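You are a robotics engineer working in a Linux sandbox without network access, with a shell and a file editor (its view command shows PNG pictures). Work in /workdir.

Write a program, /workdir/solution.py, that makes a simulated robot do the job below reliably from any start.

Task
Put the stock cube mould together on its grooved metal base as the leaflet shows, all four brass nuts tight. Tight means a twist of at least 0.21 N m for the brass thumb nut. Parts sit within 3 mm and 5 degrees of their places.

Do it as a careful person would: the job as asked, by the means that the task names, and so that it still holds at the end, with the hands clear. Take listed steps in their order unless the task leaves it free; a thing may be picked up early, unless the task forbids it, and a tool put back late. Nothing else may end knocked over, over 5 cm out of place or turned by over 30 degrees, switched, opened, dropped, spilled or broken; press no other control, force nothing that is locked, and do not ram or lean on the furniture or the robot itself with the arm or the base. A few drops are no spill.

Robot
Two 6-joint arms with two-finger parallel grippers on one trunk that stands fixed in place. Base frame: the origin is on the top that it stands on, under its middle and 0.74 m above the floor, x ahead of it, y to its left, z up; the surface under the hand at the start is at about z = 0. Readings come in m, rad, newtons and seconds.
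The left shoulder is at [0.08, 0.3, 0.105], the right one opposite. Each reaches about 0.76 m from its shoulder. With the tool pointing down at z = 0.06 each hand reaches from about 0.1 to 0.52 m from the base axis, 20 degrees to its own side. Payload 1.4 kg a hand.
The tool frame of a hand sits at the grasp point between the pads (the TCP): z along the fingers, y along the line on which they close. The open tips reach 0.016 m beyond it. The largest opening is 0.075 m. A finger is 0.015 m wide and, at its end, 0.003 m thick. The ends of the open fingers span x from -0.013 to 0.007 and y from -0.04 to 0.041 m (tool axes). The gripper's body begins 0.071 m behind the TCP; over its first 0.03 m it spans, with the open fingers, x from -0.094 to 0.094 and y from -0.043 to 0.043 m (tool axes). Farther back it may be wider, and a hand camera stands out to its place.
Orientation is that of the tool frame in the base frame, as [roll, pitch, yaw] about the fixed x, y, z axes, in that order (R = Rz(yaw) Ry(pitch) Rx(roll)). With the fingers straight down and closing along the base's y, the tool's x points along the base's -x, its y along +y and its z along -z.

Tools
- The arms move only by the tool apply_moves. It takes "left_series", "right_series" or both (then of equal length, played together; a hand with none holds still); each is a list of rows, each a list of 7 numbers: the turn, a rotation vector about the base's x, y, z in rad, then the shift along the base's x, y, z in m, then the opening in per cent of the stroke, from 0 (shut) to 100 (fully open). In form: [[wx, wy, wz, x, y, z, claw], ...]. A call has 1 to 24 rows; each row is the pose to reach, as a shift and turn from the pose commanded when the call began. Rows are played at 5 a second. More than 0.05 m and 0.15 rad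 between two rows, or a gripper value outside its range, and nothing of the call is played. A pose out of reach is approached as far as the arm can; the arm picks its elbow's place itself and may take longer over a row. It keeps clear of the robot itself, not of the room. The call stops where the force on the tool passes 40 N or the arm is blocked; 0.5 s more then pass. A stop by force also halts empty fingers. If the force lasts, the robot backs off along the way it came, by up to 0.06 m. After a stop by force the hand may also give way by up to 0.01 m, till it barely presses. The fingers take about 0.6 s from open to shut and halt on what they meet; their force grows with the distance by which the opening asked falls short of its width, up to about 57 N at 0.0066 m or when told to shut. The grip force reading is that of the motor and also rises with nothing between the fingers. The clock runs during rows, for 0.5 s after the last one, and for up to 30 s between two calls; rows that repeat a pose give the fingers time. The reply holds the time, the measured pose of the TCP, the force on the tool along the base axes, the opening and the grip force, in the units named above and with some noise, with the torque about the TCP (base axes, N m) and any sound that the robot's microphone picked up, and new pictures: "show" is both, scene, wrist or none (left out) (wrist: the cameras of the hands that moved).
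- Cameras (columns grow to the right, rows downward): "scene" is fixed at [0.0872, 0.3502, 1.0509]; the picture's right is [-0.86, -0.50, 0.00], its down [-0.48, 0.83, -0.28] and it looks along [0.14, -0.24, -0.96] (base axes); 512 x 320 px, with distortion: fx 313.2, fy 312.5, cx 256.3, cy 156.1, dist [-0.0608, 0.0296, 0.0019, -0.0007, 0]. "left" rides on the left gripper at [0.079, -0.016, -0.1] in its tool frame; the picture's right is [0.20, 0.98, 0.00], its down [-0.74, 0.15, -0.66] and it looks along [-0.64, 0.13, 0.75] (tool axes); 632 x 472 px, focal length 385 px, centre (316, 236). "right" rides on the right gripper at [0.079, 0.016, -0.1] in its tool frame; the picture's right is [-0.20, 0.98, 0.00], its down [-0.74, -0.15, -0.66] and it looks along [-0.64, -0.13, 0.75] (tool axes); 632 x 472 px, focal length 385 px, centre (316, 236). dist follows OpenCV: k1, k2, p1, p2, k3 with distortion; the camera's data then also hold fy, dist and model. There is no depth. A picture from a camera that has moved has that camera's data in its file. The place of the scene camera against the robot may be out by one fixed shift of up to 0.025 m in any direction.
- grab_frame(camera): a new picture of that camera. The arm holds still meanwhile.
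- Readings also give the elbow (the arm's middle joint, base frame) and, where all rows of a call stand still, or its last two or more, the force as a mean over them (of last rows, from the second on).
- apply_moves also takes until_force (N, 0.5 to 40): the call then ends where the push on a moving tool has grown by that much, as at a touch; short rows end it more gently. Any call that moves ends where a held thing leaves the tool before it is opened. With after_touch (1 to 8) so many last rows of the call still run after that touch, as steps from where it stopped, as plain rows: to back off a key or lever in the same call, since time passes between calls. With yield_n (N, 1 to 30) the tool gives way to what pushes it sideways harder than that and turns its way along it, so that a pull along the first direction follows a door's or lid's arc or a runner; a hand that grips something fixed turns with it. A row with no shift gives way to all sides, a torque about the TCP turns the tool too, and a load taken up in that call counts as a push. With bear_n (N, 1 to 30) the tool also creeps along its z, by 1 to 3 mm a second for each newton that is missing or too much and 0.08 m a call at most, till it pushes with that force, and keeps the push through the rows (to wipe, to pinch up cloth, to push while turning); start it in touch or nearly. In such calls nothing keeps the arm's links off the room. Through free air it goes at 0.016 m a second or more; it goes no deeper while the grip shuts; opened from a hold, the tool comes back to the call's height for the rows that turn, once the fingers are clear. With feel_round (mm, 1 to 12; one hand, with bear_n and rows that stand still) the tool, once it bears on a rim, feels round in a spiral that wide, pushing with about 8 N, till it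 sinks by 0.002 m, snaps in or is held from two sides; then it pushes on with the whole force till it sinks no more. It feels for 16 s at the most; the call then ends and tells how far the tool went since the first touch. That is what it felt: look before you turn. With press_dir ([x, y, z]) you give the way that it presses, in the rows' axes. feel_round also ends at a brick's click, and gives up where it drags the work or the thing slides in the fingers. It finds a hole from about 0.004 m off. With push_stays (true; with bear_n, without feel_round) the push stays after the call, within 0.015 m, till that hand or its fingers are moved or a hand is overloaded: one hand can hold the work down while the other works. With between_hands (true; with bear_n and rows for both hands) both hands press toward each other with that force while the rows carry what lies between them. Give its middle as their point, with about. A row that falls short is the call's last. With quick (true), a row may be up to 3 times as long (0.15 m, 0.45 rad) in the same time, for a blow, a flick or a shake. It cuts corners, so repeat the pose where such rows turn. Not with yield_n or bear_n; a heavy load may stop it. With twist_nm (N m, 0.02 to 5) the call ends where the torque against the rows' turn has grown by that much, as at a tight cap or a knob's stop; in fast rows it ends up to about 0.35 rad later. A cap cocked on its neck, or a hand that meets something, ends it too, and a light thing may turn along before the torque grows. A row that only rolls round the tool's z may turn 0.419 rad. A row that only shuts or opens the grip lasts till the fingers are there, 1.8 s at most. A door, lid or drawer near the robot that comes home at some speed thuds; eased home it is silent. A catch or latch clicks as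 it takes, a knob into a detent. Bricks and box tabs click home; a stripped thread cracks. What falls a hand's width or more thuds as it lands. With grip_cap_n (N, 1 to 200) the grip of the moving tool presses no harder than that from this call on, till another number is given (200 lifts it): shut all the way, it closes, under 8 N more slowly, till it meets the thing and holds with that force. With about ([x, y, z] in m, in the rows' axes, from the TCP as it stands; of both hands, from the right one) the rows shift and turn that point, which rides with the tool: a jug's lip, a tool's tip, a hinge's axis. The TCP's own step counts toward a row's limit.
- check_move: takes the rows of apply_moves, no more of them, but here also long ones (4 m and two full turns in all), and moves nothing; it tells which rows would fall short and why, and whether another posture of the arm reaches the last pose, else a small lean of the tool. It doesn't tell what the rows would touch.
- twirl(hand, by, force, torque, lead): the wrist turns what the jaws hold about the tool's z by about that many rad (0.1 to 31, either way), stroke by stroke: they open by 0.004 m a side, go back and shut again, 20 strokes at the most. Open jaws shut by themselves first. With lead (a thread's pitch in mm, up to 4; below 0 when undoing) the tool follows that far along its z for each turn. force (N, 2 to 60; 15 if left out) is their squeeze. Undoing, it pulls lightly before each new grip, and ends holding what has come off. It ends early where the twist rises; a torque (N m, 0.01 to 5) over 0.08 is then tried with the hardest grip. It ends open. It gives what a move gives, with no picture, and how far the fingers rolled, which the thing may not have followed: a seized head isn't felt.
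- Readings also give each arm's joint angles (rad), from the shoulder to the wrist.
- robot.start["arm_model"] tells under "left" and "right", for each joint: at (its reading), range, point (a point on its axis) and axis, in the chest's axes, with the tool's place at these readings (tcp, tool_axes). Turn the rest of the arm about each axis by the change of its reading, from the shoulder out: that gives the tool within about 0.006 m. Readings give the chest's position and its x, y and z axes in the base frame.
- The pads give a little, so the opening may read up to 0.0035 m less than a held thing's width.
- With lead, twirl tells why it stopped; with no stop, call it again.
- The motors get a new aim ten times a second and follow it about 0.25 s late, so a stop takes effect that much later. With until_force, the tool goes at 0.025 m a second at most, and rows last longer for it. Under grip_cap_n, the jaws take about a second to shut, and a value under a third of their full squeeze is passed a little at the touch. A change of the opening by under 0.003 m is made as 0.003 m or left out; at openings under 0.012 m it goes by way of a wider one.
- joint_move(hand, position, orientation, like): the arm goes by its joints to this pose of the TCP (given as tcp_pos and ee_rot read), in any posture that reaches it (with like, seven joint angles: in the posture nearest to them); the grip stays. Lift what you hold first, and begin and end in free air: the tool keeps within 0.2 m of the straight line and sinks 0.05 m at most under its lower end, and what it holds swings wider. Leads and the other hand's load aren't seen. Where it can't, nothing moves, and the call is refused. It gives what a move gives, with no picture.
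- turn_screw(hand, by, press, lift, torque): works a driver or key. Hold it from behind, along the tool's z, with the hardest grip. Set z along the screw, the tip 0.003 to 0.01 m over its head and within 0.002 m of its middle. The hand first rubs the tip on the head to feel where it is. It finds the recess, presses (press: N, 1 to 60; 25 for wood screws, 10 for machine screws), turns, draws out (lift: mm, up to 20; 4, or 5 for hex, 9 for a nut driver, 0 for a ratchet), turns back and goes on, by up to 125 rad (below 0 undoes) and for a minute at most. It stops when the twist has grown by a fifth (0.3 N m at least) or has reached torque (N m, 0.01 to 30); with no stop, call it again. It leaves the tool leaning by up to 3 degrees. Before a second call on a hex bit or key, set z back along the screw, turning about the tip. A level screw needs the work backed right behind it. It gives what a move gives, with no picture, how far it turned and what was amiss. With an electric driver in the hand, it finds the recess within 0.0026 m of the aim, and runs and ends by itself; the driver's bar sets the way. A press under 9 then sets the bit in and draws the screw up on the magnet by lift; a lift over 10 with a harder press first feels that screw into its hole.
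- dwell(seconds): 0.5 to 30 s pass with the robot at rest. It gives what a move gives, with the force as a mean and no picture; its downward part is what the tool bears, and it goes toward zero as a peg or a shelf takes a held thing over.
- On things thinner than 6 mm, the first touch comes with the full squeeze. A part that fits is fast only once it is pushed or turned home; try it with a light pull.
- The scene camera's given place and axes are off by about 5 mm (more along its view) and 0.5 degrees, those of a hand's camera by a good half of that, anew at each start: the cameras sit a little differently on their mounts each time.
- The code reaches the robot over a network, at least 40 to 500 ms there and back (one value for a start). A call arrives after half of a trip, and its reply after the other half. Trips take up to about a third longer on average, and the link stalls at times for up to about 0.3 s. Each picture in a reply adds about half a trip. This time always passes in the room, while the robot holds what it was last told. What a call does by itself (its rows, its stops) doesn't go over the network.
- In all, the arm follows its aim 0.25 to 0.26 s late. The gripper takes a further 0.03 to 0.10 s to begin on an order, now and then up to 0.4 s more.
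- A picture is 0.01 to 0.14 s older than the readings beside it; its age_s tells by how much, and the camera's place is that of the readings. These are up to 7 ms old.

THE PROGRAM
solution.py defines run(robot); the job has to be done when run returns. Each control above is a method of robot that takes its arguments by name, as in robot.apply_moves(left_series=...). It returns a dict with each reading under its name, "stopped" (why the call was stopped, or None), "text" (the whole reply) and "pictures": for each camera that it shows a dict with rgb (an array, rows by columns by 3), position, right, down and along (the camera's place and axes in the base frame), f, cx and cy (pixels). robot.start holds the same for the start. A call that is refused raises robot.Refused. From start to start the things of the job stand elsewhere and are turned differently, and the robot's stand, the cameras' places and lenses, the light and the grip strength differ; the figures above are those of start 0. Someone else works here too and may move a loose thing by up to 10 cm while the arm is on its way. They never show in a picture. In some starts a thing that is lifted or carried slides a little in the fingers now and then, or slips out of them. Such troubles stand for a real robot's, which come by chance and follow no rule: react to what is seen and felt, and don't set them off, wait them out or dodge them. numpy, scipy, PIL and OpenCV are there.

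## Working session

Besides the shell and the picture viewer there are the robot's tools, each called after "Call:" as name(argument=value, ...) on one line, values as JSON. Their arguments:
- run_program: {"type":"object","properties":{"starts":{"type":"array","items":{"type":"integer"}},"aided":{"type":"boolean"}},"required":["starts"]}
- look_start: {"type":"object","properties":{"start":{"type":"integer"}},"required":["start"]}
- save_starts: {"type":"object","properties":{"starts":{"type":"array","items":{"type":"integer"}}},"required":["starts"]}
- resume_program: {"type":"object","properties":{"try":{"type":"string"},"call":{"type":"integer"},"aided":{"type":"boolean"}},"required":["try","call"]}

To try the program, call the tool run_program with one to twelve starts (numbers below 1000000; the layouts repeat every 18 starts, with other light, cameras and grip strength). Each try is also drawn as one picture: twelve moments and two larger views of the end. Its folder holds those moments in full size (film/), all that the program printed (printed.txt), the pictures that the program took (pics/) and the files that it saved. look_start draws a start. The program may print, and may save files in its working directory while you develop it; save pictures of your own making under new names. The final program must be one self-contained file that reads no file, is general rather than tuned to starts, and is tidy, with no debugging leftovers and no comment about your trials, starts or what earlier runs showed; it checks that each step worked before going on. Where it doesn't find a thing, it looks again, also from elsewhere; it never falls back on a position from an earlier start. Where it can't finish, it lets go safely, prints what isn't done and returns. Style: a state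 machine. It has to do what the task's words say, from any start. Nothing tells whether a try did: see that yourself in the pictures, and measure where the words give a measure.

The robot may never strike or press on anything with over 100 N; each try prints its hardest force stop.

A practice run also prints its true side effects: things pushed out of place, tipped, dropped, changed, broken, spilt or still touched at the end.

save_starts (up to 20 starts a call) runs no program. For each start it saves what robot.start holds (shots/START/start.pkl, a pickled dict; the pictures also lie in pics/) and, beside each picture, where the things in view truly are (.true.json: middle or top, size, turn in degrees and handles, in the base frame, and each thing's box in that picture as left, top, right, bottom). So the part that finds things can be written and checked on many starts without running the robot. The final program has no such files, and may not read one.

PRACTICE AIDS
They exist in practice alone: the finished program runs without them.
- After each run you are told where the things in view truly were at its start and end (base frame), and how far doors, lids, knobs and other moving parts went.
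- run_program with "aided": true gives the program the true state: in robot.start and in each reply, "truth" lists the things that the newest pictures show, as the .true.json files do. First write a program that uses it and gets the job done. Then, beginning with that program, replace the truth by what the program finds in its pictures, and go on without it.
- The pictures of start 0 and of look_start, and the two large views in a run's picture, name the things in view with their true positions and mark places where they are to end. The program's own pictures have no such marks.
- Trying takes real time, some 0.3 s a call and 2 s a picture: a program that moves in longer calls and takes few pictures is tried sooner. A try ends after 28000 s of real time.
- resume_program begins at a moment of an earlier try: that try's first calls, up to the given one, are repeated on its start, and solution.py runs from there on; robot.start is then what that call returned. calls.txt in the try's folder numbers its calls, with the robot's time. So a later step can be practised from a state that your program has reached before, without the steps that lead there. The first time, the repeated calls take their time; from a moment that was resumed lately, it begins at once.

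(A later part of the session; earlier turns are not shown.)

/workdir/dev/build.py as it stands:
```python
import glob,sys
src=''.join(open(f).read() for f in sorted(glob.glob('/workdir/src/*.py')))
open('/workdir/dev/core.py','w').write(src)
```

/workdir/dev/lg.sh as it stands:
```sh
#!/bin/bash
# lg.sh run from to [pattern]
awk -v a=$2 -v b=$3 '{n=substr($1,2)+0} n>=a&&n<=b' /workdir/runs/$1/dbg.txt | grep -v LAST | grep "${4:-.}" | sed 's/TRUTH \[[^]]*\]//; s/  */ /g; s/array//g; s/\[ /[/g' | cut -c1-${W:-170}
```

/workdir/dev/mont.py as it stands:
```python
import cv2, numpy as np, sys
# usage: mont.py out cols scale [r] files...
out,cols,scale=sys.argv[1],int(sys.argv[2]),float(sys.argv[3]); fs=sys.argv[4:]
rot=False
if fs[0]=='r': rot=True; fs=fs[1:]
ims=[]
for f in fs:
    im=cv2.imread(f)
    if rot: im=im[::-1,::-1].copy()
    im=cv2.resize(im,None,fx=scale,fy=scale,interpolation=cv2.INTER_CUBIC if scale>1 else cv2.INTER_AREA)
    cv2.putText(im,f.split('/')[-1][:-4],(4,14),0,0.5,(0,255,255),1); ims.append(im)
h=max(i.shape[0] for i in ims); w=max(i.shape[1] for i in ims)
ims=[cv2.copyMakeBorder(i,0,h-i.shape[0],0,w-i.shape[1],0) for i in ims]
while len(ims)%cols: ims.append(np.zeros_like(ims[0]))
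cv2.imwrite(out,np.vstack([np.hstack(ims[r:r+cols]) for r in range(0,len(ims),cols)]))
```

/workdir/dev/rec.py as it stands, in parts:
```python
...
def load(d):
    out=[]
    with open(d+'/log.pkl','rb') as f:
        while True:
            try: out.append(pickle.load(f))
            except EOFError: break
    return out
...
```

```bash
cd /workdir && grep -n "other arm" runs/031_start319/dbg.txt | cut -c1-400; n=$(grep -m1 "SETBACK.*other arm" runs/031_start319/dbg.txt | sed 's/^\[\([0-9]*\)\].*/\1/'); dev/lg.sh 031_start319 $((n-12)) $((n+14)); python3 - <<E
import sys; sys.path.insert(0,'dev')
import rec
L=rec.load('runs/031_start319')
for e in L:
    if e[1]=='check_move' and 'other arm' in e[3]['text']: print(e[0],e[3]['text'][:500]); 
print(sum(e[1]=='check_move' for e in L))
E
```

```text
764:[511] SETBACK left arm: row 16 (row 16: the arm would meet the other arm; short by 0.018 m and 0.052 rad)
[499] step [-0.4 0.7 -1.5 -2. 3.4 1.2] F [-2.1 -2. -0.5] T [-10. -30. -20.] inbase [60.7 -80. 83. ] yaw 153.0 tilt 2 [0.074, 0.091] 
[500] step [-0.4 0.4 -1.2 -1.1 0.7 1.3] F [-0.9 -0.6 2.2] T [0. 50. 10.] inbase [60.7 -80. 81. ] yaw 153.0 tilt 0 [0.073, 0.089] 
[501] obs r OK b438:0.84 n52:0.79 | b447:0.85 n52:0.88 0.5s F [-1.4 -1.8 2.8] op 26.9
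[501] rel [0. 0.1 0.4 -2.8 -9.5 -1.1] inbase [60.7 -80. 81. ] yaw 153.0 tilt 0 [0.073, 0.089]
[501] STATE release 1037s
[503] open 0.042 -> 0.0417 0.0 F [0.8 0.1 0.3] T [-10. 20. 0.]
[504] go [-1.1 -1.4 -5.1 -7.3 3.3 -0.5] F [-0.5 -1.3 -2.2]
[504] STATE inspect 1045s
[505] obs r OK b587:0.85 n84:0.74 | b588:0.85 n84:0.74 0.6s F [0.2 0. -1.6] op 41.7
[505] INSPECT nut#7 [-0.2 -0. 0.5 0.5 -4. -0. ] inbase [60.7 -80. 81. ] yaw 153.0 tilt 0 [0.073, 0.089]
[505] STATE progress 1046s
[505] STATE choose 1046s
[505] STATE consider 1046s
[506] PLAN (1.33, 'left', 'nut#9', 'tilt', 0.0, ([0., 0., 5.]), 'seat', '', '', ([-60., -80., 73.])) 2.3s
[506] STATE pick 1049s
[508] travel right [0.2 -1.9 1.8 180.4 28.7 -2.1]
[511] SETBACK left arm: row 16 (row 16: the arm would meet the other arm; short by 0.018 m and 0.052 rad)
[511] STATE recover 1059s
[511] STATE choose 1059s
[511] STATE consider 1059s
[512] PLAN (1.51, 'left', 'nut#9', 'tilt', 0.0, ([0., 0., 5.]), 'seat', '', '', ([-60., -80., 73.])) 1.7s
[512] STATE pick 1061s
[514] travel left [4.4 2.7 4.9 17.3 -3.5 15.6]
[515] obs l OK n84:0.72 | n84:0.79 0.5s F [0.6 1.5 0. ] op 42.0
[516] go [-1.7 -0.3 -0.4 -7.4 0.4 -2.8] F [-1. -1.3 -0.7]
[517] obs l OK n84:0.75 | n84:0.76 0.5s F [-1.1 -0.9 -0.1] op 42.0
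[518] go [-0.4 2. -0.7 7. -2. -1.7] F [-0.5 -3.7 -0.1]
[519] obs l OK n84:0.84 0.3s F [-1. -4.1 0.5] op 42.0
[520] open 0 -> 0.0263 54.0 F [-0.6 -4.6 0. ] T [10. 10. 10.]
[520] STATE carry 1070s
[521] go [-0.1 0.3 2.1 -7.5 -1.1 1.1] F [0.8 6.2 -2.6]
[522] obs l OK n53:0.84 0.1s F [0. 4.4 -1.4] op 26.3
[522] rel [302.2 -298.4 -34.7 -4.2 -0.7 -1977.8] inbase [-187.9 -265.8 47. ] yaw 177.0 tilt 1 [0.039, 0.055]
[524] travel left [6. -1.4 4.9 -3.9 0.8 1.1]
[525] obs l OK b682:0.79 n53:0.84 | b682:0.79 n53:0.84 0.6s F [1.2 -1.1 0.3] op 26.3
[525] rel [-2.5 -5.6 35. 0. 3.2 -2.5] inbase [53.5 80.9 116. ] yaw -69.0 tilt 1 [0.108, 0.125]
[525] STATE fit 1082s
512 left hand would fall short: row 12, 13, 14, 15, 16, 17, 18 (row 12: the arm would meet the other arm; short by 0.143 m and 0.297 rad; another posture of the arm reaches the last pose)
31
```

```bash
cd /workdir && python3 dev/build.py && cp dev/core.py solution.py && cp -r src dev/src_032 && (cd dev; OMP_NUM_THREADS=1 timeout 550 python3 smoke.py 0 2>&1 | tail -5 & python3 unused.py | tail; wait); wc -l solution.py; python3 -m pyflakes solution.py 2>&1 | head -3
```

```text
never read ['_']
attrs never read []
long lines []
The mould is together and its four nuts are tight.
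625 calls 21 checks
2559 solution.py
python3.13: No module named pyflakes
```

Call:
run_program(starts=[362,364,365,366,367,368,369,370,371,372,373,376])

```text
start 362: the program ran to its end; ended at 1795 s after 1030 calls; force stops 0; side effects: none; picture: runs/032_start362/film.png
truly, at the start (base frame, m): mould base middle [0.382, 0.056, 0.039], turned -89.0 degrees; long slat middle [0.234, 0.298, 0.025], turned -80.0 degrees; long slat middle [0.264, 0.304, 0.025], turned -80.0 degrees; long slat middle [0.293, 0.309, 0.025], turned -80.0 degrees; long slat middle [0.323, 0.314, 0.025], turned -80.0 degrees; cross slat middle [0.476, 0.392, 0.021], turned 5.0 degrees; cross slat middle [0.479, 0.361, 0.021], turned 5.0 degrees; cross slat middle [0.482, 0.329, 0.021], turned 5.0 degrees; cross slat middle [0.484, 0.297, 0.021], turned 5.0 degrees; cross slat middle [0.487, 0.266, 0.021], turned 5.0 degrees; cross slat middle [0.489, 0.234, 0.021], turned 5.0 degrees; mould lid middle [0.444, -0.179, 0.018], turned -92.0 degrees; clamp bar middle [0.346, -0.185, 0.006], turned -90.0 degrees; clamp bar middle [0.305, -0.371, 0.006], turned 3.0 degrees; brass thumb nut middle [0.235, -0.019, 0.008], turned -177.0 degrees; brass thumb nut middle [0.29, -0.096, 0.008], turned -164.0 degrees
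truly, at the end (base frame, m): mould base middle [0.382, 0.056, 0.039], turned -90.0 degrees; mould lid middle [0.382, 0.054, 0.059], turned -89.0 degrees; clamp bar middle [0.382, -0.005, 0.06], turned -180.0 degrees; clamp bar middle [0.381, 0.115, 0.06], turned 0.0 degrees; brass thumb nut middle [0.462, 0.116, 0.074], turned -98.0 degrees; brass thumb nut middle [0.463, -0.004, 0.074], turned -143.0 degrees; brass thumb nut middle [0.303, -0.005, 0.074], turned -7.0 degrees; brass thumb nut middle [0.302, 0.115, 0.074], turned 68.0 degrees; handle post middle [0.193, -0.64, 0.056], turned -90.0 degrees; thumb knob middle [0.133, -0.64, 0.023], turned -90.0 degrees; peg board middle [0.163, -0.64, 0.015], turned -90.0 degrees; sesame oil cruet middle [0.123, -0.722, 0.044], turned -90.0 degrees; pepper shaker middle [0.196, -0.722, 0.038], turned -90.0 degrees; salt shaker middle [0.123, -0.795, 0.038], turned -90.0 degrees; rice vinegar cruet middle [0.196, -0.795, 0.044], turned -90.0 degrees; slat holder middle [0.276, 0.306, 0.008], turned -80.0 degrees
The mould is together and its four nuts are tight.

start 364: the program ran to its end; ended at 1840 s after 1035 calls; force stops 0; side effects: none; picture: runs/032_start364/film.png
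truly, at the start (base frame, m): mould base middle [0.381, -0.075, 0.039], turned -96.0 degrees; long slat middle [0.21, 0.207, 0.025], turned -103.0 degrees; long slat middle [0.239, 0.2, 0.025], turned -103.0 degrees; long slat middle [0.268, 0.194, 0.025], turned -103.0 degrees; long slat middle [0.297, 0.187, 0.025], turned -103.0 degrees; cross slat middle [0.434, 0.276, 0.021], turned 4.0 degrees; cross slat middle [0.436, 0.244, 0.021], turned 4.0 degrees; cross slat middle [0.438, 0.213, 0.021], turned 4.0 degrees; cross slat middle [0.44, 0.181, 0.021], turned 4.0 degrees; cross slat middle [0.442, 0.149, 0.021], turned 4.0 degrees; cross slat middle [0.444, 0.117, 0.021], turned 4.0 degrees; mould lid middle [0.436, -0.331, 0.018], turned -75.0 degrees; clamp bar middle [0.237, -0.338, 0.006], turned -87.0 degrees; clamp bar middle [0.3, -0.368, 0.006], turned -85.0 degrees; brass thumb nut middle [0.097, -0.433, 0.008], turned 80.0 degrees; brass thumb nut middle [0.188, -0.097, 0.008], turned 27.0 degrees
truly, at the end (base frame, m): mould base middle [0.382, -0.075, 0.039], turned -96.0 degrees; mould lid middle [0.382, -0.074, 0.059], turned 84.0 degrees; clamp bar middle [0.387, -0.015, 0.06], turned -6.0 degrees; clamp bar middle [0.376, -0.134, 0.06], turned -6.0 degrees; brass thumb nut middle [0.308, -0.007, 0.074], turned -147.0 degrees; brass thumb nut middle [0.296, -0.127, 0.074], turned -180.0 degrees; handle post middle [0.193, -0.79, 0.056], turned -90.0 degrees; thumb knob middle [0.133, -0.79, 0.023], turned -90.0 degrees; peg board middle [0.163, -0.79, 0.015], turned -90.0 degrees; sesame oil cruet middle [0.123, -0.872, 0.044], turned -90.0 degrees; slat holder middle [0.254, 0.197, 0.008], turned -104.0 degrees; pepper shaker middle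 [0.196, -0.872, 0.038], turned -90.0 degrees
The mould is together and its four nuts are tight.

start 365: the program ran to its end; ended at 1044 s after 472 calls; force stops 0; side effects: none; picture: runs/032_start365/film.png
truly, at the start (base frame, m): mould base middle [0.326, 0.222, 0.039], turned -88.0 degrees; long slat middle [0.202, 0.47, 0.025], turned -66.0 degrees; long slat middle [0.229, 0.482, 0.025], turned -66.0 degrees; long slat middle [0.257, 0.494, 0.025], turned -66.0 degrees; long slat middle [0.284, 0.506, 0.025], turned -66.0 degrees; cross slat middle [0.445, 0.574, 0.021], turned 15.0 degrees; cross slat middle [0.453, 0.543, 0.021], turned 15.0 degrees; cross slat middle [0.461, 0.512, 0.021], turned 15.0 degrees; cross slat middle [0.47, 0.482, 0.021], turned 15.0 degrees; cross slat middle [0.478, 0.451, 0.021], turned 15.0 degrees; cross slat middle [0.487, 0.42, 0.021], turned 15.0 degrees; mould lid middle [0.456, -0.008, 0.018], turned -90.0 degrees; clamp bar middle [0.351, -0.047, 0.006], turned -89.0 degrees; clamp bar middle [0.208, -0.026, 0.006], turned 166.0 degrees; brass thumb nut middle [0.226, 0.044, 0.008], turned -119.0 degrees; brass thumb nut middle [0.107, 0.153, 0.008], turned -117.0 degrees
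truly, at the end (base frame, m): mould base middle [0.326, 0.222, 0.039], turned -88.0 degrees; long slat middle [0.202, 0.47, 0.025], turned -67.0 degrees; long slat middle [0.351, 0.218, 0.023], turned 92.0 degrees; long slat middle [0.371, 0.223, 0.03], turned -88.0 degrees; long slat middle [0.281, 0.22, 0.03], turned -88.0 degrees; cross slat middle [0.445, 0.574, 0.021], turned 15.0 degrees; cross slat middle [0.453, 0.543, 0.021], turned 15.0 degrees; cross slat middle [0.461, 0.512, 0.021], turned 15.0 degrees; cross slat middle [0.47, 0.482, 0.021], turned 15.0 degrees; cross slat middle [0.478, 0.451, 0.021], turned 15.0 degrees; cross slat middle [0.487, 0.42, 0.021], turned 15.0 degrees; mould lid middle [0.456, -0.008, 0.018], turned -90.0 degrees; brass thumb nut middle [0.107, 0.153, 0.008], turned -117.0 degrees; handle post middle [0.193, -0.49, 0.056], turned -90.0 degrees; sesame oil cruet middle [0.123, -0.572, 0.044], turned -90.0 degrees; pepper shaker middle [0.196, -0.572, 0.038], turned -90.0 degrees
carry: left arm: stopped in row 12 (left hand): the held thing left the tool; the commanded pose is now the measured one
fit: the long slat doesn't go home
fit: the long slat doesn't go home
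fit: the long slat doesn't go home
fit: the long slat doesn't go home
fit: the long slat doesn't go home
fit: the long slat doesn't go home
fit: left arm: stopped in row 3 (left hand): the held thing left the tool; the commanded pose is now the measured one
pick: the fingers didn't close on the long slat as they should
pick: the fingers didn't close on the long slat as they should
pick: the fingers didn't close on the long slat as they should
pick: the fingers didn't close on the long slat as they should
pick: the fingers didn't close on the long slat as they should
pick: the fingers didn't close on the long slat as they should
Not done: 3 x long slat not in place, 6 x cross slat not in place, 1 x lid not in place, 2 x bar not in place, 4 x nut not in place, 4 x nut not tight

start 366: the program ran to its end; ended at 1762 s after 1097 calls; force stops 0; side effects: none; picture: runs/032_start366/film.png
truly, at the start (base frame, m): mould base middle [0.388, -0.183, 0.039], turned -89.0 degrees; long slat middle [0.138, -0.01, 0.025], turned -106.0 degrees; long slat middle [0.167, -0.018, 0.025], turned -106.0 degrees; long slat middle [0.196, -0.027, 0.025], turned -106.0 degrees; long slat middle [0.225, -0.035, 0.025], turned -106.0 degrees; cross slat middle [0.447, 0.17, 0.021], turned 5.0 degrees; cross slat middle [0.449, 0.139, 0.021], turned 5.0 degrees; cross slat middle [0.452, 0.107, 0.021], turned 5.0 degrees; cross slat middle [0.455, 0.075, 0.021], turned 5.0 degrees; cross slat middle [0.458, 0.044, 0.021], turned 5.0 degrees; cross slat middle [0.461, 0.012, 0.021], turned 5.0 degrees; mould lid middle [0.453, -0.435, 0.018], turned -90.0 degrees; clamp bar middle [0.338, -0.435, 0.006], turned -94.0 degrees; clamp bar middle [0.288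, -0.452, 0.006], turned -92.0 degrees; brass thumb nut middle [0.232, -0.182, 0.008], turned -122.0 degrees; brass thumb nut middle [0.226, -0.435, 0.008], turned -44.0 degrees
truly, at the end (base frame, m): mould base middle [0.387, -0.183, 0.039], turned -89.0 degrees; long slat middle [0.342, -0.184, 0.03], turned -89.0 degrees; long slat middle [0.372, -0.183, 0.03], turned -89.0 degrees; long slat middle [0.432, -0.183, 0.03], turned 91.0 degrees; long slat middle [0.402, -0.183, 0.03], turned -89.0 degrees; cross slat middle [0.387, -0.138, 0.034], turned -179.0 degrees; cross slat middle [0.386, -0.109, 0.034], turned 1.0 degrees; cross slat middle [0.387, -0.168, 0.034], turned 1.0 degrees; cross slat middle [0.387, -0.198, 0.034], turned 1.0 degrees; cross slat middle [0.387, -0.228, 0.034], turned 1.0 degrees; cross slat middle [0.388, -0.258, 0.034], turned 1.0 degrees; mould lid middle [0.388, -0.182, 0.058], turned -89.0 degrees; clamp bar middle [0.389, -0.243, 0.06], turned 1.0 degrees; clamp bar middle [0.387, -0.124, 0.06], turned 1.0 degrees; brass thumb nut middle [0.468, -0.242, 0.074], turned -75.0 degrees; brass thumb nut middle [0.308, -0.244, 0.074], turned -160.0 degrees
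pick: the lid isn't where it was
The mould is together and its four nuts are tight.

start 367: the program ran to its end; ended at 1725 s after 1041 calls; force stops 0; side effects: none; picture: runs/032_start367/film.png
truly, at the start (base frame, m): mould base middle [0.39, -0.193, 0.039], turned -97.0 degrees; long slat middle [0.16, 0.068, 0.025], turned -97.0 degrees; long slat middle [0.19, 0.065, 0.025], turned -97.0 degrees; long slat middle [0.22, 0.061, 0.025], turned -97.0 degrees; long slat middle [0.25, 0.058, 0.025], turned -97.0 degrees; cross slat middle [0.465, 0.166, 0.021], turned 17.0 degrees; cross slat middle [0.474, 0.136, 0.021], turned 17.0 degrees; cross slat middle [0.483, 0.105, 0.021], turned 17.0 degrees; cross slat middle [0.493, 0.075, 0.021], turned 17.0 degrees; cross slat middle [0.502, 0.045, 0.021], turned 17.0 degrees; cross slat middle [0.511, 0.014, 0.021], turned 17.0 degrees; mould lid middle [0.402, -0.46, 0.018], turned -81.0 degrees; clamp bar middle [0.154, -0.241, 0.006], turned -86.0 degrees; clamp bar middle [0.285, -0.441, 0.006], turned -90.0 degrees; brass thumb nut middle [0.224, -0.207, 0.008], turned 120.0 degrees; brass thumb nut middle [0.163, -0.44, 0.008], turned -103.0 degrees
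truly, at the end (base frame, m): mould base middle [0.39, -0.193, 0.039], turned -97.0 degrees; long slat middle [0.345, -0.188, 0.03], turned -96.0 degrees; cross slat middle [0.395, -0.149, 0.034], turned -7.0 degrees; cross slat middle [0.392, -0.179, 0.034], turned -7.0 degrees; mould lid middle [0.39, -0.194, 0.059], turned 83.0 degrees; clamp bar middle [0.398, -0.133, 0.06], turned -7.0 degrees; clamp bar middle [0.383, -0.252, 0.06], turned -6.0 degrees; brass thumb nut middle [0.463, -0.262, 0.074], turned 88.0 degrees; brass thumb nut middle [0.476, -0.143, 0.074], turned -136.0 degrees; brass thumb nut middle [0.304, -0.244, 0.074], turned -146.0 degrees; brass thumb nut middle [0.318, -0.125, 0.074], turned 120.0 degrees; handle post middle [0.193, -0.89, 0.056], turned -90.0 degrees; thumb knob middle [0.133, -0.89, 0.023], turned -90.0 degrees; peg board middle [0.163, -0.89, 0.015], turned -90.0 degrees
The mould is together and its four nuts are tight.

start 368: the program ran to its end; ended at 1791 s after 988 calls; force stops 0; side effects: none; picture: runs/032_start368/film.png
truly, at the start (base frame, m): mould base middle [0.307, 0.084, 0.039], turned -87.0 degrees; long slat middle [0.155, 0.33, 0.025], turned -78.0 degrees; long slat middle [0.185, 0.336, 0.025], turned -78.0 degrees; long slat middle [0.214, 0.342, 0.025], turned -78.0 degrees; long slat middle [0.243, 0.348, 0.025], turned -78.0 degrees; cross slat middle [0.4, 0.402, 0.021], turned 11.0 degrees; cross slat middle [0.406, 0.371, 0.021], turned 11.0 degrees; cross slat middle [0.412, 0.34, 0.021], turned 11.0 degrees; cross slat middle [0.418, 0.309, 0.021], turned 11.0 degrees; cross slat middle [0.424, 0.277, 0.021], turned 11.0 degrees; cross slat middle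 [0.43, 0.246, 0.021], turned 11.0 degrees; mould lid middle [0.403, -0.185, 0.018], turned -90.0 degrees; clamp bar middle [0.303, -0.174, 0.006], turned -90.0 degrees; clamp bar middle [0.168, -0.162, 0.006], turned -9.0 degrees; brass thumb nut middle [0.239, -0.076, 0.008], turned -1.0 degrees; brass thumb nut middle [0.129, -0.245, 0.008], turned -67.0 degrees
truly, at the end (base frame, m): mould base middle [0.307, 0.084, 0.039], turned -88.0 degrees; mould lid middle [0.308, 0.081, 0.058], turned -88.0 degrees; clamp bar middle [0.305, 0.143, 0.06], turned 3.0 degrees; clamp bar middle [0.311, 0.023, 0.06], turned 2.0 degrees; brass thumb nut middle [0.39, 0.027, 0.074], turned -54.0 degrees; brass thumb nut middle [0.23, 0.02, 0.074], turned 127.0 degrees; brass thumb nut middle [0.385, 0.147, 0.074], turned -143.0 degrees; handle post middle [0.143, -0.64, 0.056], turned -90.0 degrees; thumb knob middle [0.083, -0.64, 0.023], turned -90.0 degrees; peg board middle [0.113, -0.64, 0.015], turned -90.0 degrees; pepper shaker middle [0.146, -0.722, 0.038], turned -90.0 degrees; sesame oil cruet middle [0.073, -0.722, 0.044], turned -90.0 degrees; slat holder middle [0.198, 0.339, 0.008], turned -79.0 degrees; rice vinegar cruet middle [0.146, -0.795, 0.044], turned -90.0 degrees; salt shaker middle [0.073, -0.795, 0.038], turned -90.0 degrees; cruet stand middle [0.268, -0.76, 0.063], turned -90.0 degrees
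pick: the bar has been moved
The mould is together and its four nuts are tight.

start 369: the program ran to its end; ended at 1527 s after 961 calls; force stops 0; side effects: none; picture: runs/032_start369/film.png
truly, at the start (base frame, m): mould base middle [0.253, 0.079, 0.039], turned 178.0 degrees; long slat middle [0.299, 0.403, 0.025], turned -107.0 degrees; long slat middle [0.328, 0.395, 0.025], turned -107.0 degrees; long slat middle [0.357, 0.386, 0.025], turned -107.0 degrees; long slat middle [0.385, 0.377, 0.025], turned -107.0 degrees; cross slat middle [0.518, 0.441, 0.021], turned 10.0 degrees; cross slat middle [0.523, 0.41, 0.021], turned 10.0 degrees; cross slat middle [0.528, 0.378, 0.021], turned 10.0 degrees; cross slat middle [0.534, 0.347, 0.021], turned 10.0 degrees; cross slat middle [0.539, 0.315, 0.021], turned 10.0 degrees; cross slat middle [0.544, 0.284, 0.021], turned 10.0 degrees; mould lid middle [0.451, -0.141, 0.018], turned -89.0 degrees; clamp bar middle [0.34, -0.134, 0.006], turned -87.0 degrees; clamp bar middle [0.223, -0.345, 0.006], turned 8.0 degrees; brass thumb nut middle [0.234, -0.088, 0.008], turned 134.0 degrees; brass thumb nut middle [0.286, -0.162, 0.008], turned 32.0 degrees
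truly, at the end (base frame, m): mould base middle [0.253, 0.079, 0.039], turned 178.0 degrees; mould lid middle [0.254, 0.078, 0.058], turned 179.0 degrees; clamp bar middle [0.193, 0.081, 0.06], turned -92.0 degrees; clamp bar middle [0.313, 0.076, 0.06], turned 88.0 degrees; brass thumb nut middle [0.315, 0.157, 0.074], turned 28.0 degrees; brass thumb nut middle [0.31, -0.003, 0.074], turned 62.0 degrees; brass thumb nut middle [0.19, 0.0, 0.074], turned 152.0 degrees; brass thumb nut middle [0.195, 0.16, 0.074], turned -76.0 degrees; handle post middle [0.193, -0.59, 0.056], turned -90.0 degrees; thumb knob middle [0.133, -0.59, 0.023], turned -90.0 degrees; peg board middle [0.163, -0.59, 0.015], turned -90.0 degrees; sesame oil cruet middle [0.123, -0.672, 0.044], turned -90.0 degrees; pepper shaker middle [0.196, -0.672, 0.038], turned -90.0 degrees; salt shaker middle [0.123, -0.745, 0.038], turned -90.0 degrees; rice vinegar cruet middle [0.196, -0.745, 0.044], turned -90.0 degrees; slat holder middle [0.341, 0.391, 0.008], turned -107.0 degrees
The mould is together and its four nuts are tight.

start 370: the program ran to its end; ended at 2499 s after 1666 calls; force stops 0; side effects: none; picture: runs/032_start370/film.png
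truly, at the start (base frame, m): mould base middle [0.381, -0.094, 0.039], turned -103.0 degrees; long slat middle [0.22, 0.188, 0.025], turned -92.0 degrees; long slat middle [0.25, 0.187, 0.025], turned -92.0 degrees; long slat middle [0.28, 0.186, 0.025], turned -92.0 degrees; long slat middle [0.31, 0.186, 0.025], turned -92.0 degrees; cross slat middle [0.534, 0.257, 0.021], turned -26.0 degrees; cross slat middle [0.52, 0.229, 0.021], turned -26.0 degrees; cross slat middle [0.506, 0.2, 0.021], turned -26.0 degrees; cross slat middle [0.492, 0.171, 0.021], turned -26.0 degrees; cross slat middle [0.478, 0.143, 0.021], turned -26.0 degrees; cross slat middle [0.464, 0.114, 0.021], turned -26.0 degrees; mould lid middle [0.46, -0.367, 0.018], turned -88.0 degrees; clamp bar middle [0.352, -0.336, 0.006], turned -91.0 degrees; clamp bar middle [0.125, -0.471, 0.006], turned -116.0 degrees; brass thumb nut middle [0.337, -0.509, 0.008], turned -134.0 degrees; brass thumb nut middle [0.23, -0.129, 0.008], turned 83.0 degrees
truly, at the end (base frame, m): mould base middle [0.38, -0.094, 0.039], turned -103.0 degrees; mould lid middle [0.38, -0.096, 0.058], turned 77.0 degrees; clamp bar middle [0.368, -0.153, 0.06], turned -13.0 degrees; clamp bar middle [0.395, -0.036, 0.06], turned 167.0 degrees; brass thumb nut middle [0.316, -0.017, 0.074], turned -47.0 degrees; brass thumb nut middle [0.445, -0.17, 0.074], turned 47.0 degrees; brass thumb nut middle [0.289, -0.134, 0.074], turned -88.0 degrees; brass thumb nut middle [0.472, -0.053, 0.074], turned -94.0 degrees; handle post middle [0.193, -0.79, 0.056], turned -90.0 degrees; thumb knob middle [0.133, -0.79, 0.023], turned -90.0 degrees; peg board middle [0.163, -0.79, 0.015], turned -90.0 degrees; sesame oil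 cruet middle [0.123, -0.872, 0.044], turned -90.0 degrees; pepper shaker middle [0.196, -0.872, 0.038], turned -90.0 degrees; slat holder middle [0.263, 0.187, 0.008], turned -92.0 degrees
fit: the bar doesn't go home
fit: the bar doesn't go home
fit: the bar doesn't go home
fit: the bar doesn't go home
The mould is together and its four nuts are tight.

start 371: the program ran to its end; ended at 1640 s after 1040 calls; force stops 0; side effects: none; picture: runs/032_start371/film.png
truly, at the start (base frame, m): mould base middle [0.386, 0.122, 0.039], turned -89.0 degrees; long slat middle [0.205, 0.352, 0.025], turned -74.0 degrees; long slat middle [0.234, 0.36, 0.025], turned -74.0 degrees; long slat middle [0.263, 0.368, 0.025], turned -74.0 degrees; long slat middle [0.291, 0.376, 0.025], turned -74.0 degrees; cross slat middle [0.439, 0.445, 0.021], turned 20.0 degrees; cross slat middle [0.45, 0.415, 0.021], turned 20.0 degrees; cross slat middle [0.461, 0.385, 0.021], turned 20.0 degrees; cross slat middle [0.472, 0.356, 0.021], turned 20.0 degrees; cross slat middle [0.483, 0.326, 0.021], turned 20.0 degrees; cross slat middle [0.494, 0.296, 0.021], turned 20.0 degrees; mould lid middle [0.448, -0.116, 0.018], turned -92.0 degrees; clamp bar middle [0.334, -0.145, 0.006], turned -93.0 degrees; clamp bar middle [0.246, -0.168, 0.006], turned -79.0 degrees; brass thumb nut middle [0.161, 0.18, 0.008], turned 160.0 degrees; brass thumb nut middle [0.143, -0.188, 0.008], turned -176.0 degrees
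truly, at the end (base frame, m): mould base middle [0.386, 0.122, 0.039], turned -89.0 degrees; cross slat middle [0.385, 0.137, 0.034], turned 1.0 degrees; cross slat middle [0.384, 0.167, 0.034], turned 2.0 degrees; mould lid middle [0.384, 0.12, 0.059], turned -88.0 degrees; clamp bar middle [0.387, 0.061, 0.06], turned 1.0 degrees; clamp bar middle [0.384, 0.182, 0.06], turned 1.0 degrees; brass thumb nut middle [0.465, 0.184, 0.074], turned 164.0 degrees; brass thumb nut middle [0.305, 0.18, 0.074], turned -93.0 degrees; brass thumb nut middle [0.468, 0.064, 0.074], turned 82.0 degrees; handle post middle [0.193, -0.59, 0.056], turned -90.0 degrees; thumb knob middle [0.133, -0.59, 0.023], turned -90.0 degrees; peg board middle [0.163, -0.59, 0.015], turned -90.0 degrees; sesame oil cruet middle [0.123, -0.672, 0.044], turned -90.0 degrees; pepper shaker middle [0.196, -0.672, 0.038], turned -90.0 degrees; slat holder middle [0.248, 0.364, 0.008], turned -75.0 degrees; salt shaker middle [0.123, -0.745, 0.038], turned -90.0 degrees
The mould is together and its four nuts are tight.

start 372: the program ran to its end; ended at 2115 s after 1047 calls; force stops 0; side effects: none; picture: runs/032_start372/film.png
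truly, at the start (base frame, m): mould base middle [0.388, -0.01, 0.039], turned 88.0 degrees; long slat middle [0.19, 0.301, 0.025], turned -120.0 degrees; long slat middle [0.216, 0.286, 0.025], turned -120.0 degrees; long slat middle [0.242, 0.271, 0.025], turned -120.0 degrees; long slat middle [0.268, 0.256, 0.025], turned -120.0 degrees; cross slat middle [0.443, 0.343, 0.021], turned -1.0 degrees; cross slat middle [0.442, 0.312, 0.021], turned -1.0 degrees; cross slat middle [0.442, 0.28, 0.021], turned -1.0 degrees; cross slat middle [0.441, 0.248, 0.021], turned -1.0 degrees; cross slat middle [0.44, 0.216, 0.021], turned -1.0 degrees; cross slat middle [0.439, 0.184, 0.021], turned -1.0 degrees; mould lid middle [0.453, -0.235, 0.018], turned -90.0 degrees; clamp bar middle [0.319, -0.23, 0.006], turned -63.0 degrees; clamp bar middle [0.309, -0.385, 0.006], turned 13.0 degrees; brass thumb nut middle [0.225, -0.098, 0.008], turned -10.0 degrees; brass thumb nut middle [0.087, -0.129, 0.008], turned -176.0 degrees
truly, at the end (base frame, m): mould base middle [0.388, -0.01, 0.039], turned 88.0 degrees; mould lid middle [0.388, -0.011, 0.058], turned -92.0 degrees; clamp bar middle [0.39, 0.049, 0.06], turned -2.0 degrees; clamp bar middle [0.385, -0.07, 0.06], turned -2.0 degrees; brass thumb nut middle [0.306, -0.067, 0.074], turned 118.0 degrees; brass thumb nut middle [0.47, 0.046, 0.074], turned 172.0 degrees; brass thumb nut middle [0.465, -0.073, 0.074], turned 151.0 degrees; brass thumb nut middle [0.311, 0.053, 0.074], turned -171.0 degrees; handle post middle [0.193, -0.69, 0.056], turned -90.0 degrees; thumb knob middle [0.133, -0.69, 0.023], turned -90.0 degrees; peg board middle [0.163, -0.69, 0.015], turned -90.0 degrees; sesame oil cruet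 middle [0.123, -0.772, 0.044], turned -90.0 degrees; pepper shaker middle [0.196, -0.772, 0.038], turned -90.0 degrees; slat holder middle [0.228, 0.279, 0.008], turned -120.0 degrees; salt shaker middle [0.123, -0.845, 0.038], turned -90.0 degrees; rice vinegar cruet middle [0.196, -0.845, 0.044], turned -90.0 degrees
The mould is together and its four nuts are tight.

start 373: the program ran to its end; ended at 1683 s after 979 calls; force stops 0; side effects: none; picture: runs/032_start373/film.png
truly, at the start (base frame, m): mould base middle [0.226, 0.073, 0.039], turned -4.0 degrees; long slat middle [0.183, 0.331, 0.025], turned -74.0 degrees; long slat middle [0.212, 0.339, 0.025], turned -74.0 degrees; long slat middle [0.24, 0.347, 0.025], turned -74.0 degrees; long slat middle [0.269, 0.355, 0.025], turned -74.0 degrees; cross slat middle [0.404, 0.383, 0.021], turned 3.0 degrees; cross slat middle [0.406, 0.351, 0.021], turned 3.0 degrees; cross slat middle [0.407, 0.319, 0.021], turned 3.0 degrees; cross slat middle [0.409, 0.287, 0.021], turned 3.0 degrees; cross slat middle [0.41, 0.256, 0.021], turned 3.0 degrees; cross slat middle [0.412, 0.224, 0.021], turned 3.0 degrees; mould lid middle [0.401, -0.191, 0.018], turned -91.0 degrees; clamp bar middle [0.289, -0.193, 0.006], turned -92.0 degrees; clamp bar middle [0.204, -0.14, 0.006], turned -86.0 degrees; brass thumb nut middle [0.021, -0.178, 0.008], turned 179.0 degrees; brass thumb nut middle [0.454, -0.033, 0.008], turned 136.0 degrees
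truly, at the end (base frame, m): mould base middle [0.226, 0.073, 0.039], turned -4.0 degrees; long slat middle [0.222, 0.029, 0.03], turned -4.0 degrees; mould lid middle [0.225, 0.073, 0.059], turned -4.0 degrees; clamp bar middle [0.166, 0.077, 0.06], turned -93.0 degrees; clamp bar middle [0.287, 0.07, 0.06], turned -94.0 degrees; brass thumb nut middle [0.291, 0.149, 0.074], turned -111.0 degrees; brass thumb nut middle [0.281, -0.01, 0.074], turned -109.0 degrees; brass thumb nut middle [0.171, 0.157, 0.074], turned -106.0 degrees; brass thumb nut middle [0.161, -0.003, 0.074], turned -117.0 degrees; handle post middle [0.143, -0.64, 0.056], turned -90.0 degrees; thumb knob middle [0.083, -0.64, 0.023], turned -90.0 degrees; peg board middle [0.113, -0.64, 0.015], turned -90.0 degrees; sesame oil cruet middle [0.073, -0.722, 0.044], turned -90.0 degrees; pepper shaker middle [0.146, -0.722, 0.038], turned -90.0 degrees; slat holder middle [0.225, 0.343, 0.008], turned -75.0 degrees; rice vinegar cruet middle [0.146, -0.795, 0.044], turned -90.0 degrees
pick: left arm: row 16 (row 16: the arm would meet the other arm; short by 0.019 m and 0.07 rad)
The mould is together and its four nuts are tight.

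start 376: the program ran to its end; ended at 2231 s after 1152 calls; force stops 0; side effects: none; picture: runs/032_start376/film.png
truly, at the start (base frame, m): mould base middle [0.397, -0.079, 0.039], turned -92.0 degrees; long slat middle [0.137, 0.146, 0.025], turned -106.0 degrees; long slat middle [0.166, 0.138, 0.025], turned -106.0 degrees; long slat middle [0.195, 0.13, 0.025], turned -106.0 degrees; long slat middle [0.224, 0.122, 0.025], turned -106.0 degrees; cross slat middle [0.489, 0.263, 0.021], turned -17.0 degrees; cross slat middle [0.48, 0.232, 0.021], turned -17.0 degrees; cross slat middle [0.47, 0.202, 0.021], turned -17.0 degrees; cross slat middle [0.46, 0.172, 0.021], turned -17.0 degrees; cross slat middle [0.451, 0.141, 0.021], turned -17.0 degrees; cross slat middle [0.441, 0.111, 0.021], turned -17.0 degrees; mould lid middle [0.451, -0.315, 0.018], turned -90.0 degrees; clamp bar middle [0.322, -0.331, 0.006], turned -66.0 degrees; clamp bar middle [0.276, -0.516, 0.006], turned -7.0 degrees; brass thumb nut middle [0.236, -0.301, 0.008], turned -68.0 degrees; brass thumb nut middle [0.217, -0.24, 0.008], turned 164.0 degrees
truly, at the end (base frame, m): mould base middle [0.396, -0.08, 0.039], turned -92.0 degrees; mould lid middle [0.398, -0.08, 0.059], turned 88.0 degrees; clamp bar middle [0.395, -0.139, 0.06], turned -2.0 degrees; clamp bar middle [0.399, -0.019, 0.06], turned -2.0 degrees; brass thumb nut middle [0.319, -0.017, 0.074], turned 94.0 degrees; brass thumb nut middle [0.479, -0.022, 0.074], turned -90.0 degrees; handle post middle [0.193, -0.79, 0.056], turned -90.0 degrees; thumb knob middle [0.133, -0.79, 0.023], turned -90.0 degrees; peg board middle [0.163, -0.79, 0.015], turned -90.0 degrees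; sesame oil cruet middle [0.123, -0.872, 0.044], turned -90.0 degrees; pepper shaker middle [0.196, -0.872, 0.038], turned -90.0 degrees; slat holder middle [0.18, 0.134, 0.008], turned -105.0 degrees
The mould is together and its four nuts are tight.
```

View /workdir/runs/032_start365/film.png

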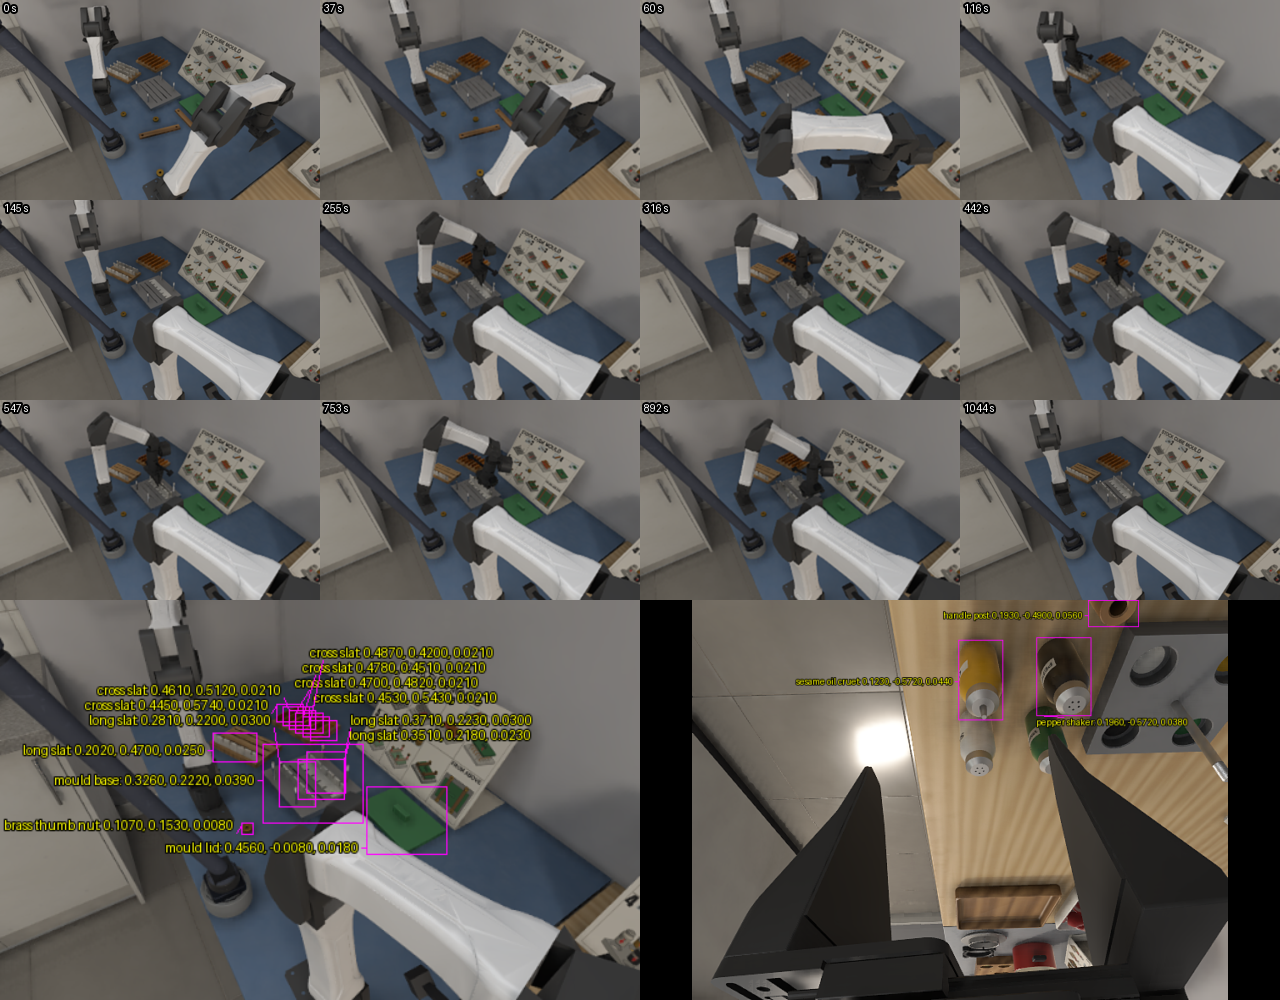

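```bash
cd /workdir; cmp solution.py dev/core.py; ls runs/032_start365; ls runs/032_start365/pics | grep png | tr '\n' ' ' | cut -c1-2500; echo; grep -n "left the tool" runs/032_start365/calls.txt | cut -c1-200; sed -n 60,64p runs/032_start365/calls.txt | cut -c1-300
```

```text
calls.txt
film
film.png
pics
printed.txt
solution.py
000_left.png 000_right.png 000_scene.png 004_left.png 007_left.png 011_left.png 015_left.png 019_left.png 022_left.png 026_left.png 032_right.png 036_right.png 040_right.png 044_right.png 047_right.png 051_right.png 055_right.png 061_left.png 064_left.png 066_left.png 069_left.png 071_left.png 076_left.png 079_left.png 091_scene.png 094_left.png 097_left.png 099_left.png 102_left.png 104_left.png 106_left.png 109_left.png 111_left.png 113_left.png 115_left.png 120_left.png 122_left.png 124_left.png 127_left.png 130_left.png 135_left.png 139_left.png 141_left.png 144_left.png 146_left.png 149_left.png 153_left.png 155_left.png 159_left.png 164_left.png 169_left.png 171_left.png 175_left.png 177_left.png 179_left.png 183_left.png 187_left.png 191_left.png 193_left.png 196_left.png 198_left.png 202_left.png 206_left.png 208_left.png 212_left.png 216_left.png 222_left.png 224_left.png 228_left.png 230_left.png 233_left.png 235_left.png 237_left.png 239_left.png 241_left.png 245_left.png 248_left.png 252_left.png 255_left.png 257_left.png 261_left.png 263_left.png 265_left.png 267_left.png 271_left.png 274_left.png 276_left.png 278_left.png 280_left.png 282_left.png 285_left.png 288_left.png 291_left.png 295_left.png 298_left.png 300_left.png 303_left.png 305_left.png 309_left.png 312_left.png 314_left.png 316_left.png 319_left.png 322_left.png 324_left.png 328_left.png 330_left.png 334_left.png 336_left.png 338_left.png 343_left.png 346_left.png 348_left.png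 350_left.png 353_left.png 355_left.png 358_left.png 360_left.png 364_left.png 366_left.png 368_left.png 370_left.png 374_left.png 378_left.png 380_left.png 382_left.png 384_left.png 386_left.png 388_left.png 392_left.png 395_left.png 398_left.png 401_left.png 405_left.png 407_left.png 409_left.png 413_left.png 417_left.png 421_left.png 426_left.png 429_left.png 436_scene.png 439_right.png 444_left.png 446_left.png 449_left.png 451_left.png 453_left.png 458_left.png 460_left.png 462_left.png 464_left.png 466_left.png 475_left.png 477_left.png 479_left.png 487_left.png 489_left.png 491_left.png 497_left.png 499_left.png 501_left.png 503_left.png 513_left.png 515_left.png 517_left.png 

60 117.7 s apply_moves
61 119.8 s apply_moves
62 121.5 s apply_moves
63 122.6 s apply_moves
64 128.8 s apply_moves
```

```bash
cd /workdir/runs/032_start365/pics && python3 /workdir/dev/mont.py /workdir/dev/a.png 4 0.62 079_left.png 094_left.png 099_left.png 106_left.png 115_left.png 122_left.png 130_left.png 139_left.png 149_left.png 164_left.png 426_left.png 449_left.png 462_left.png 466_left.png 479_left.png 517_left.png
```

```text
(no output)
```

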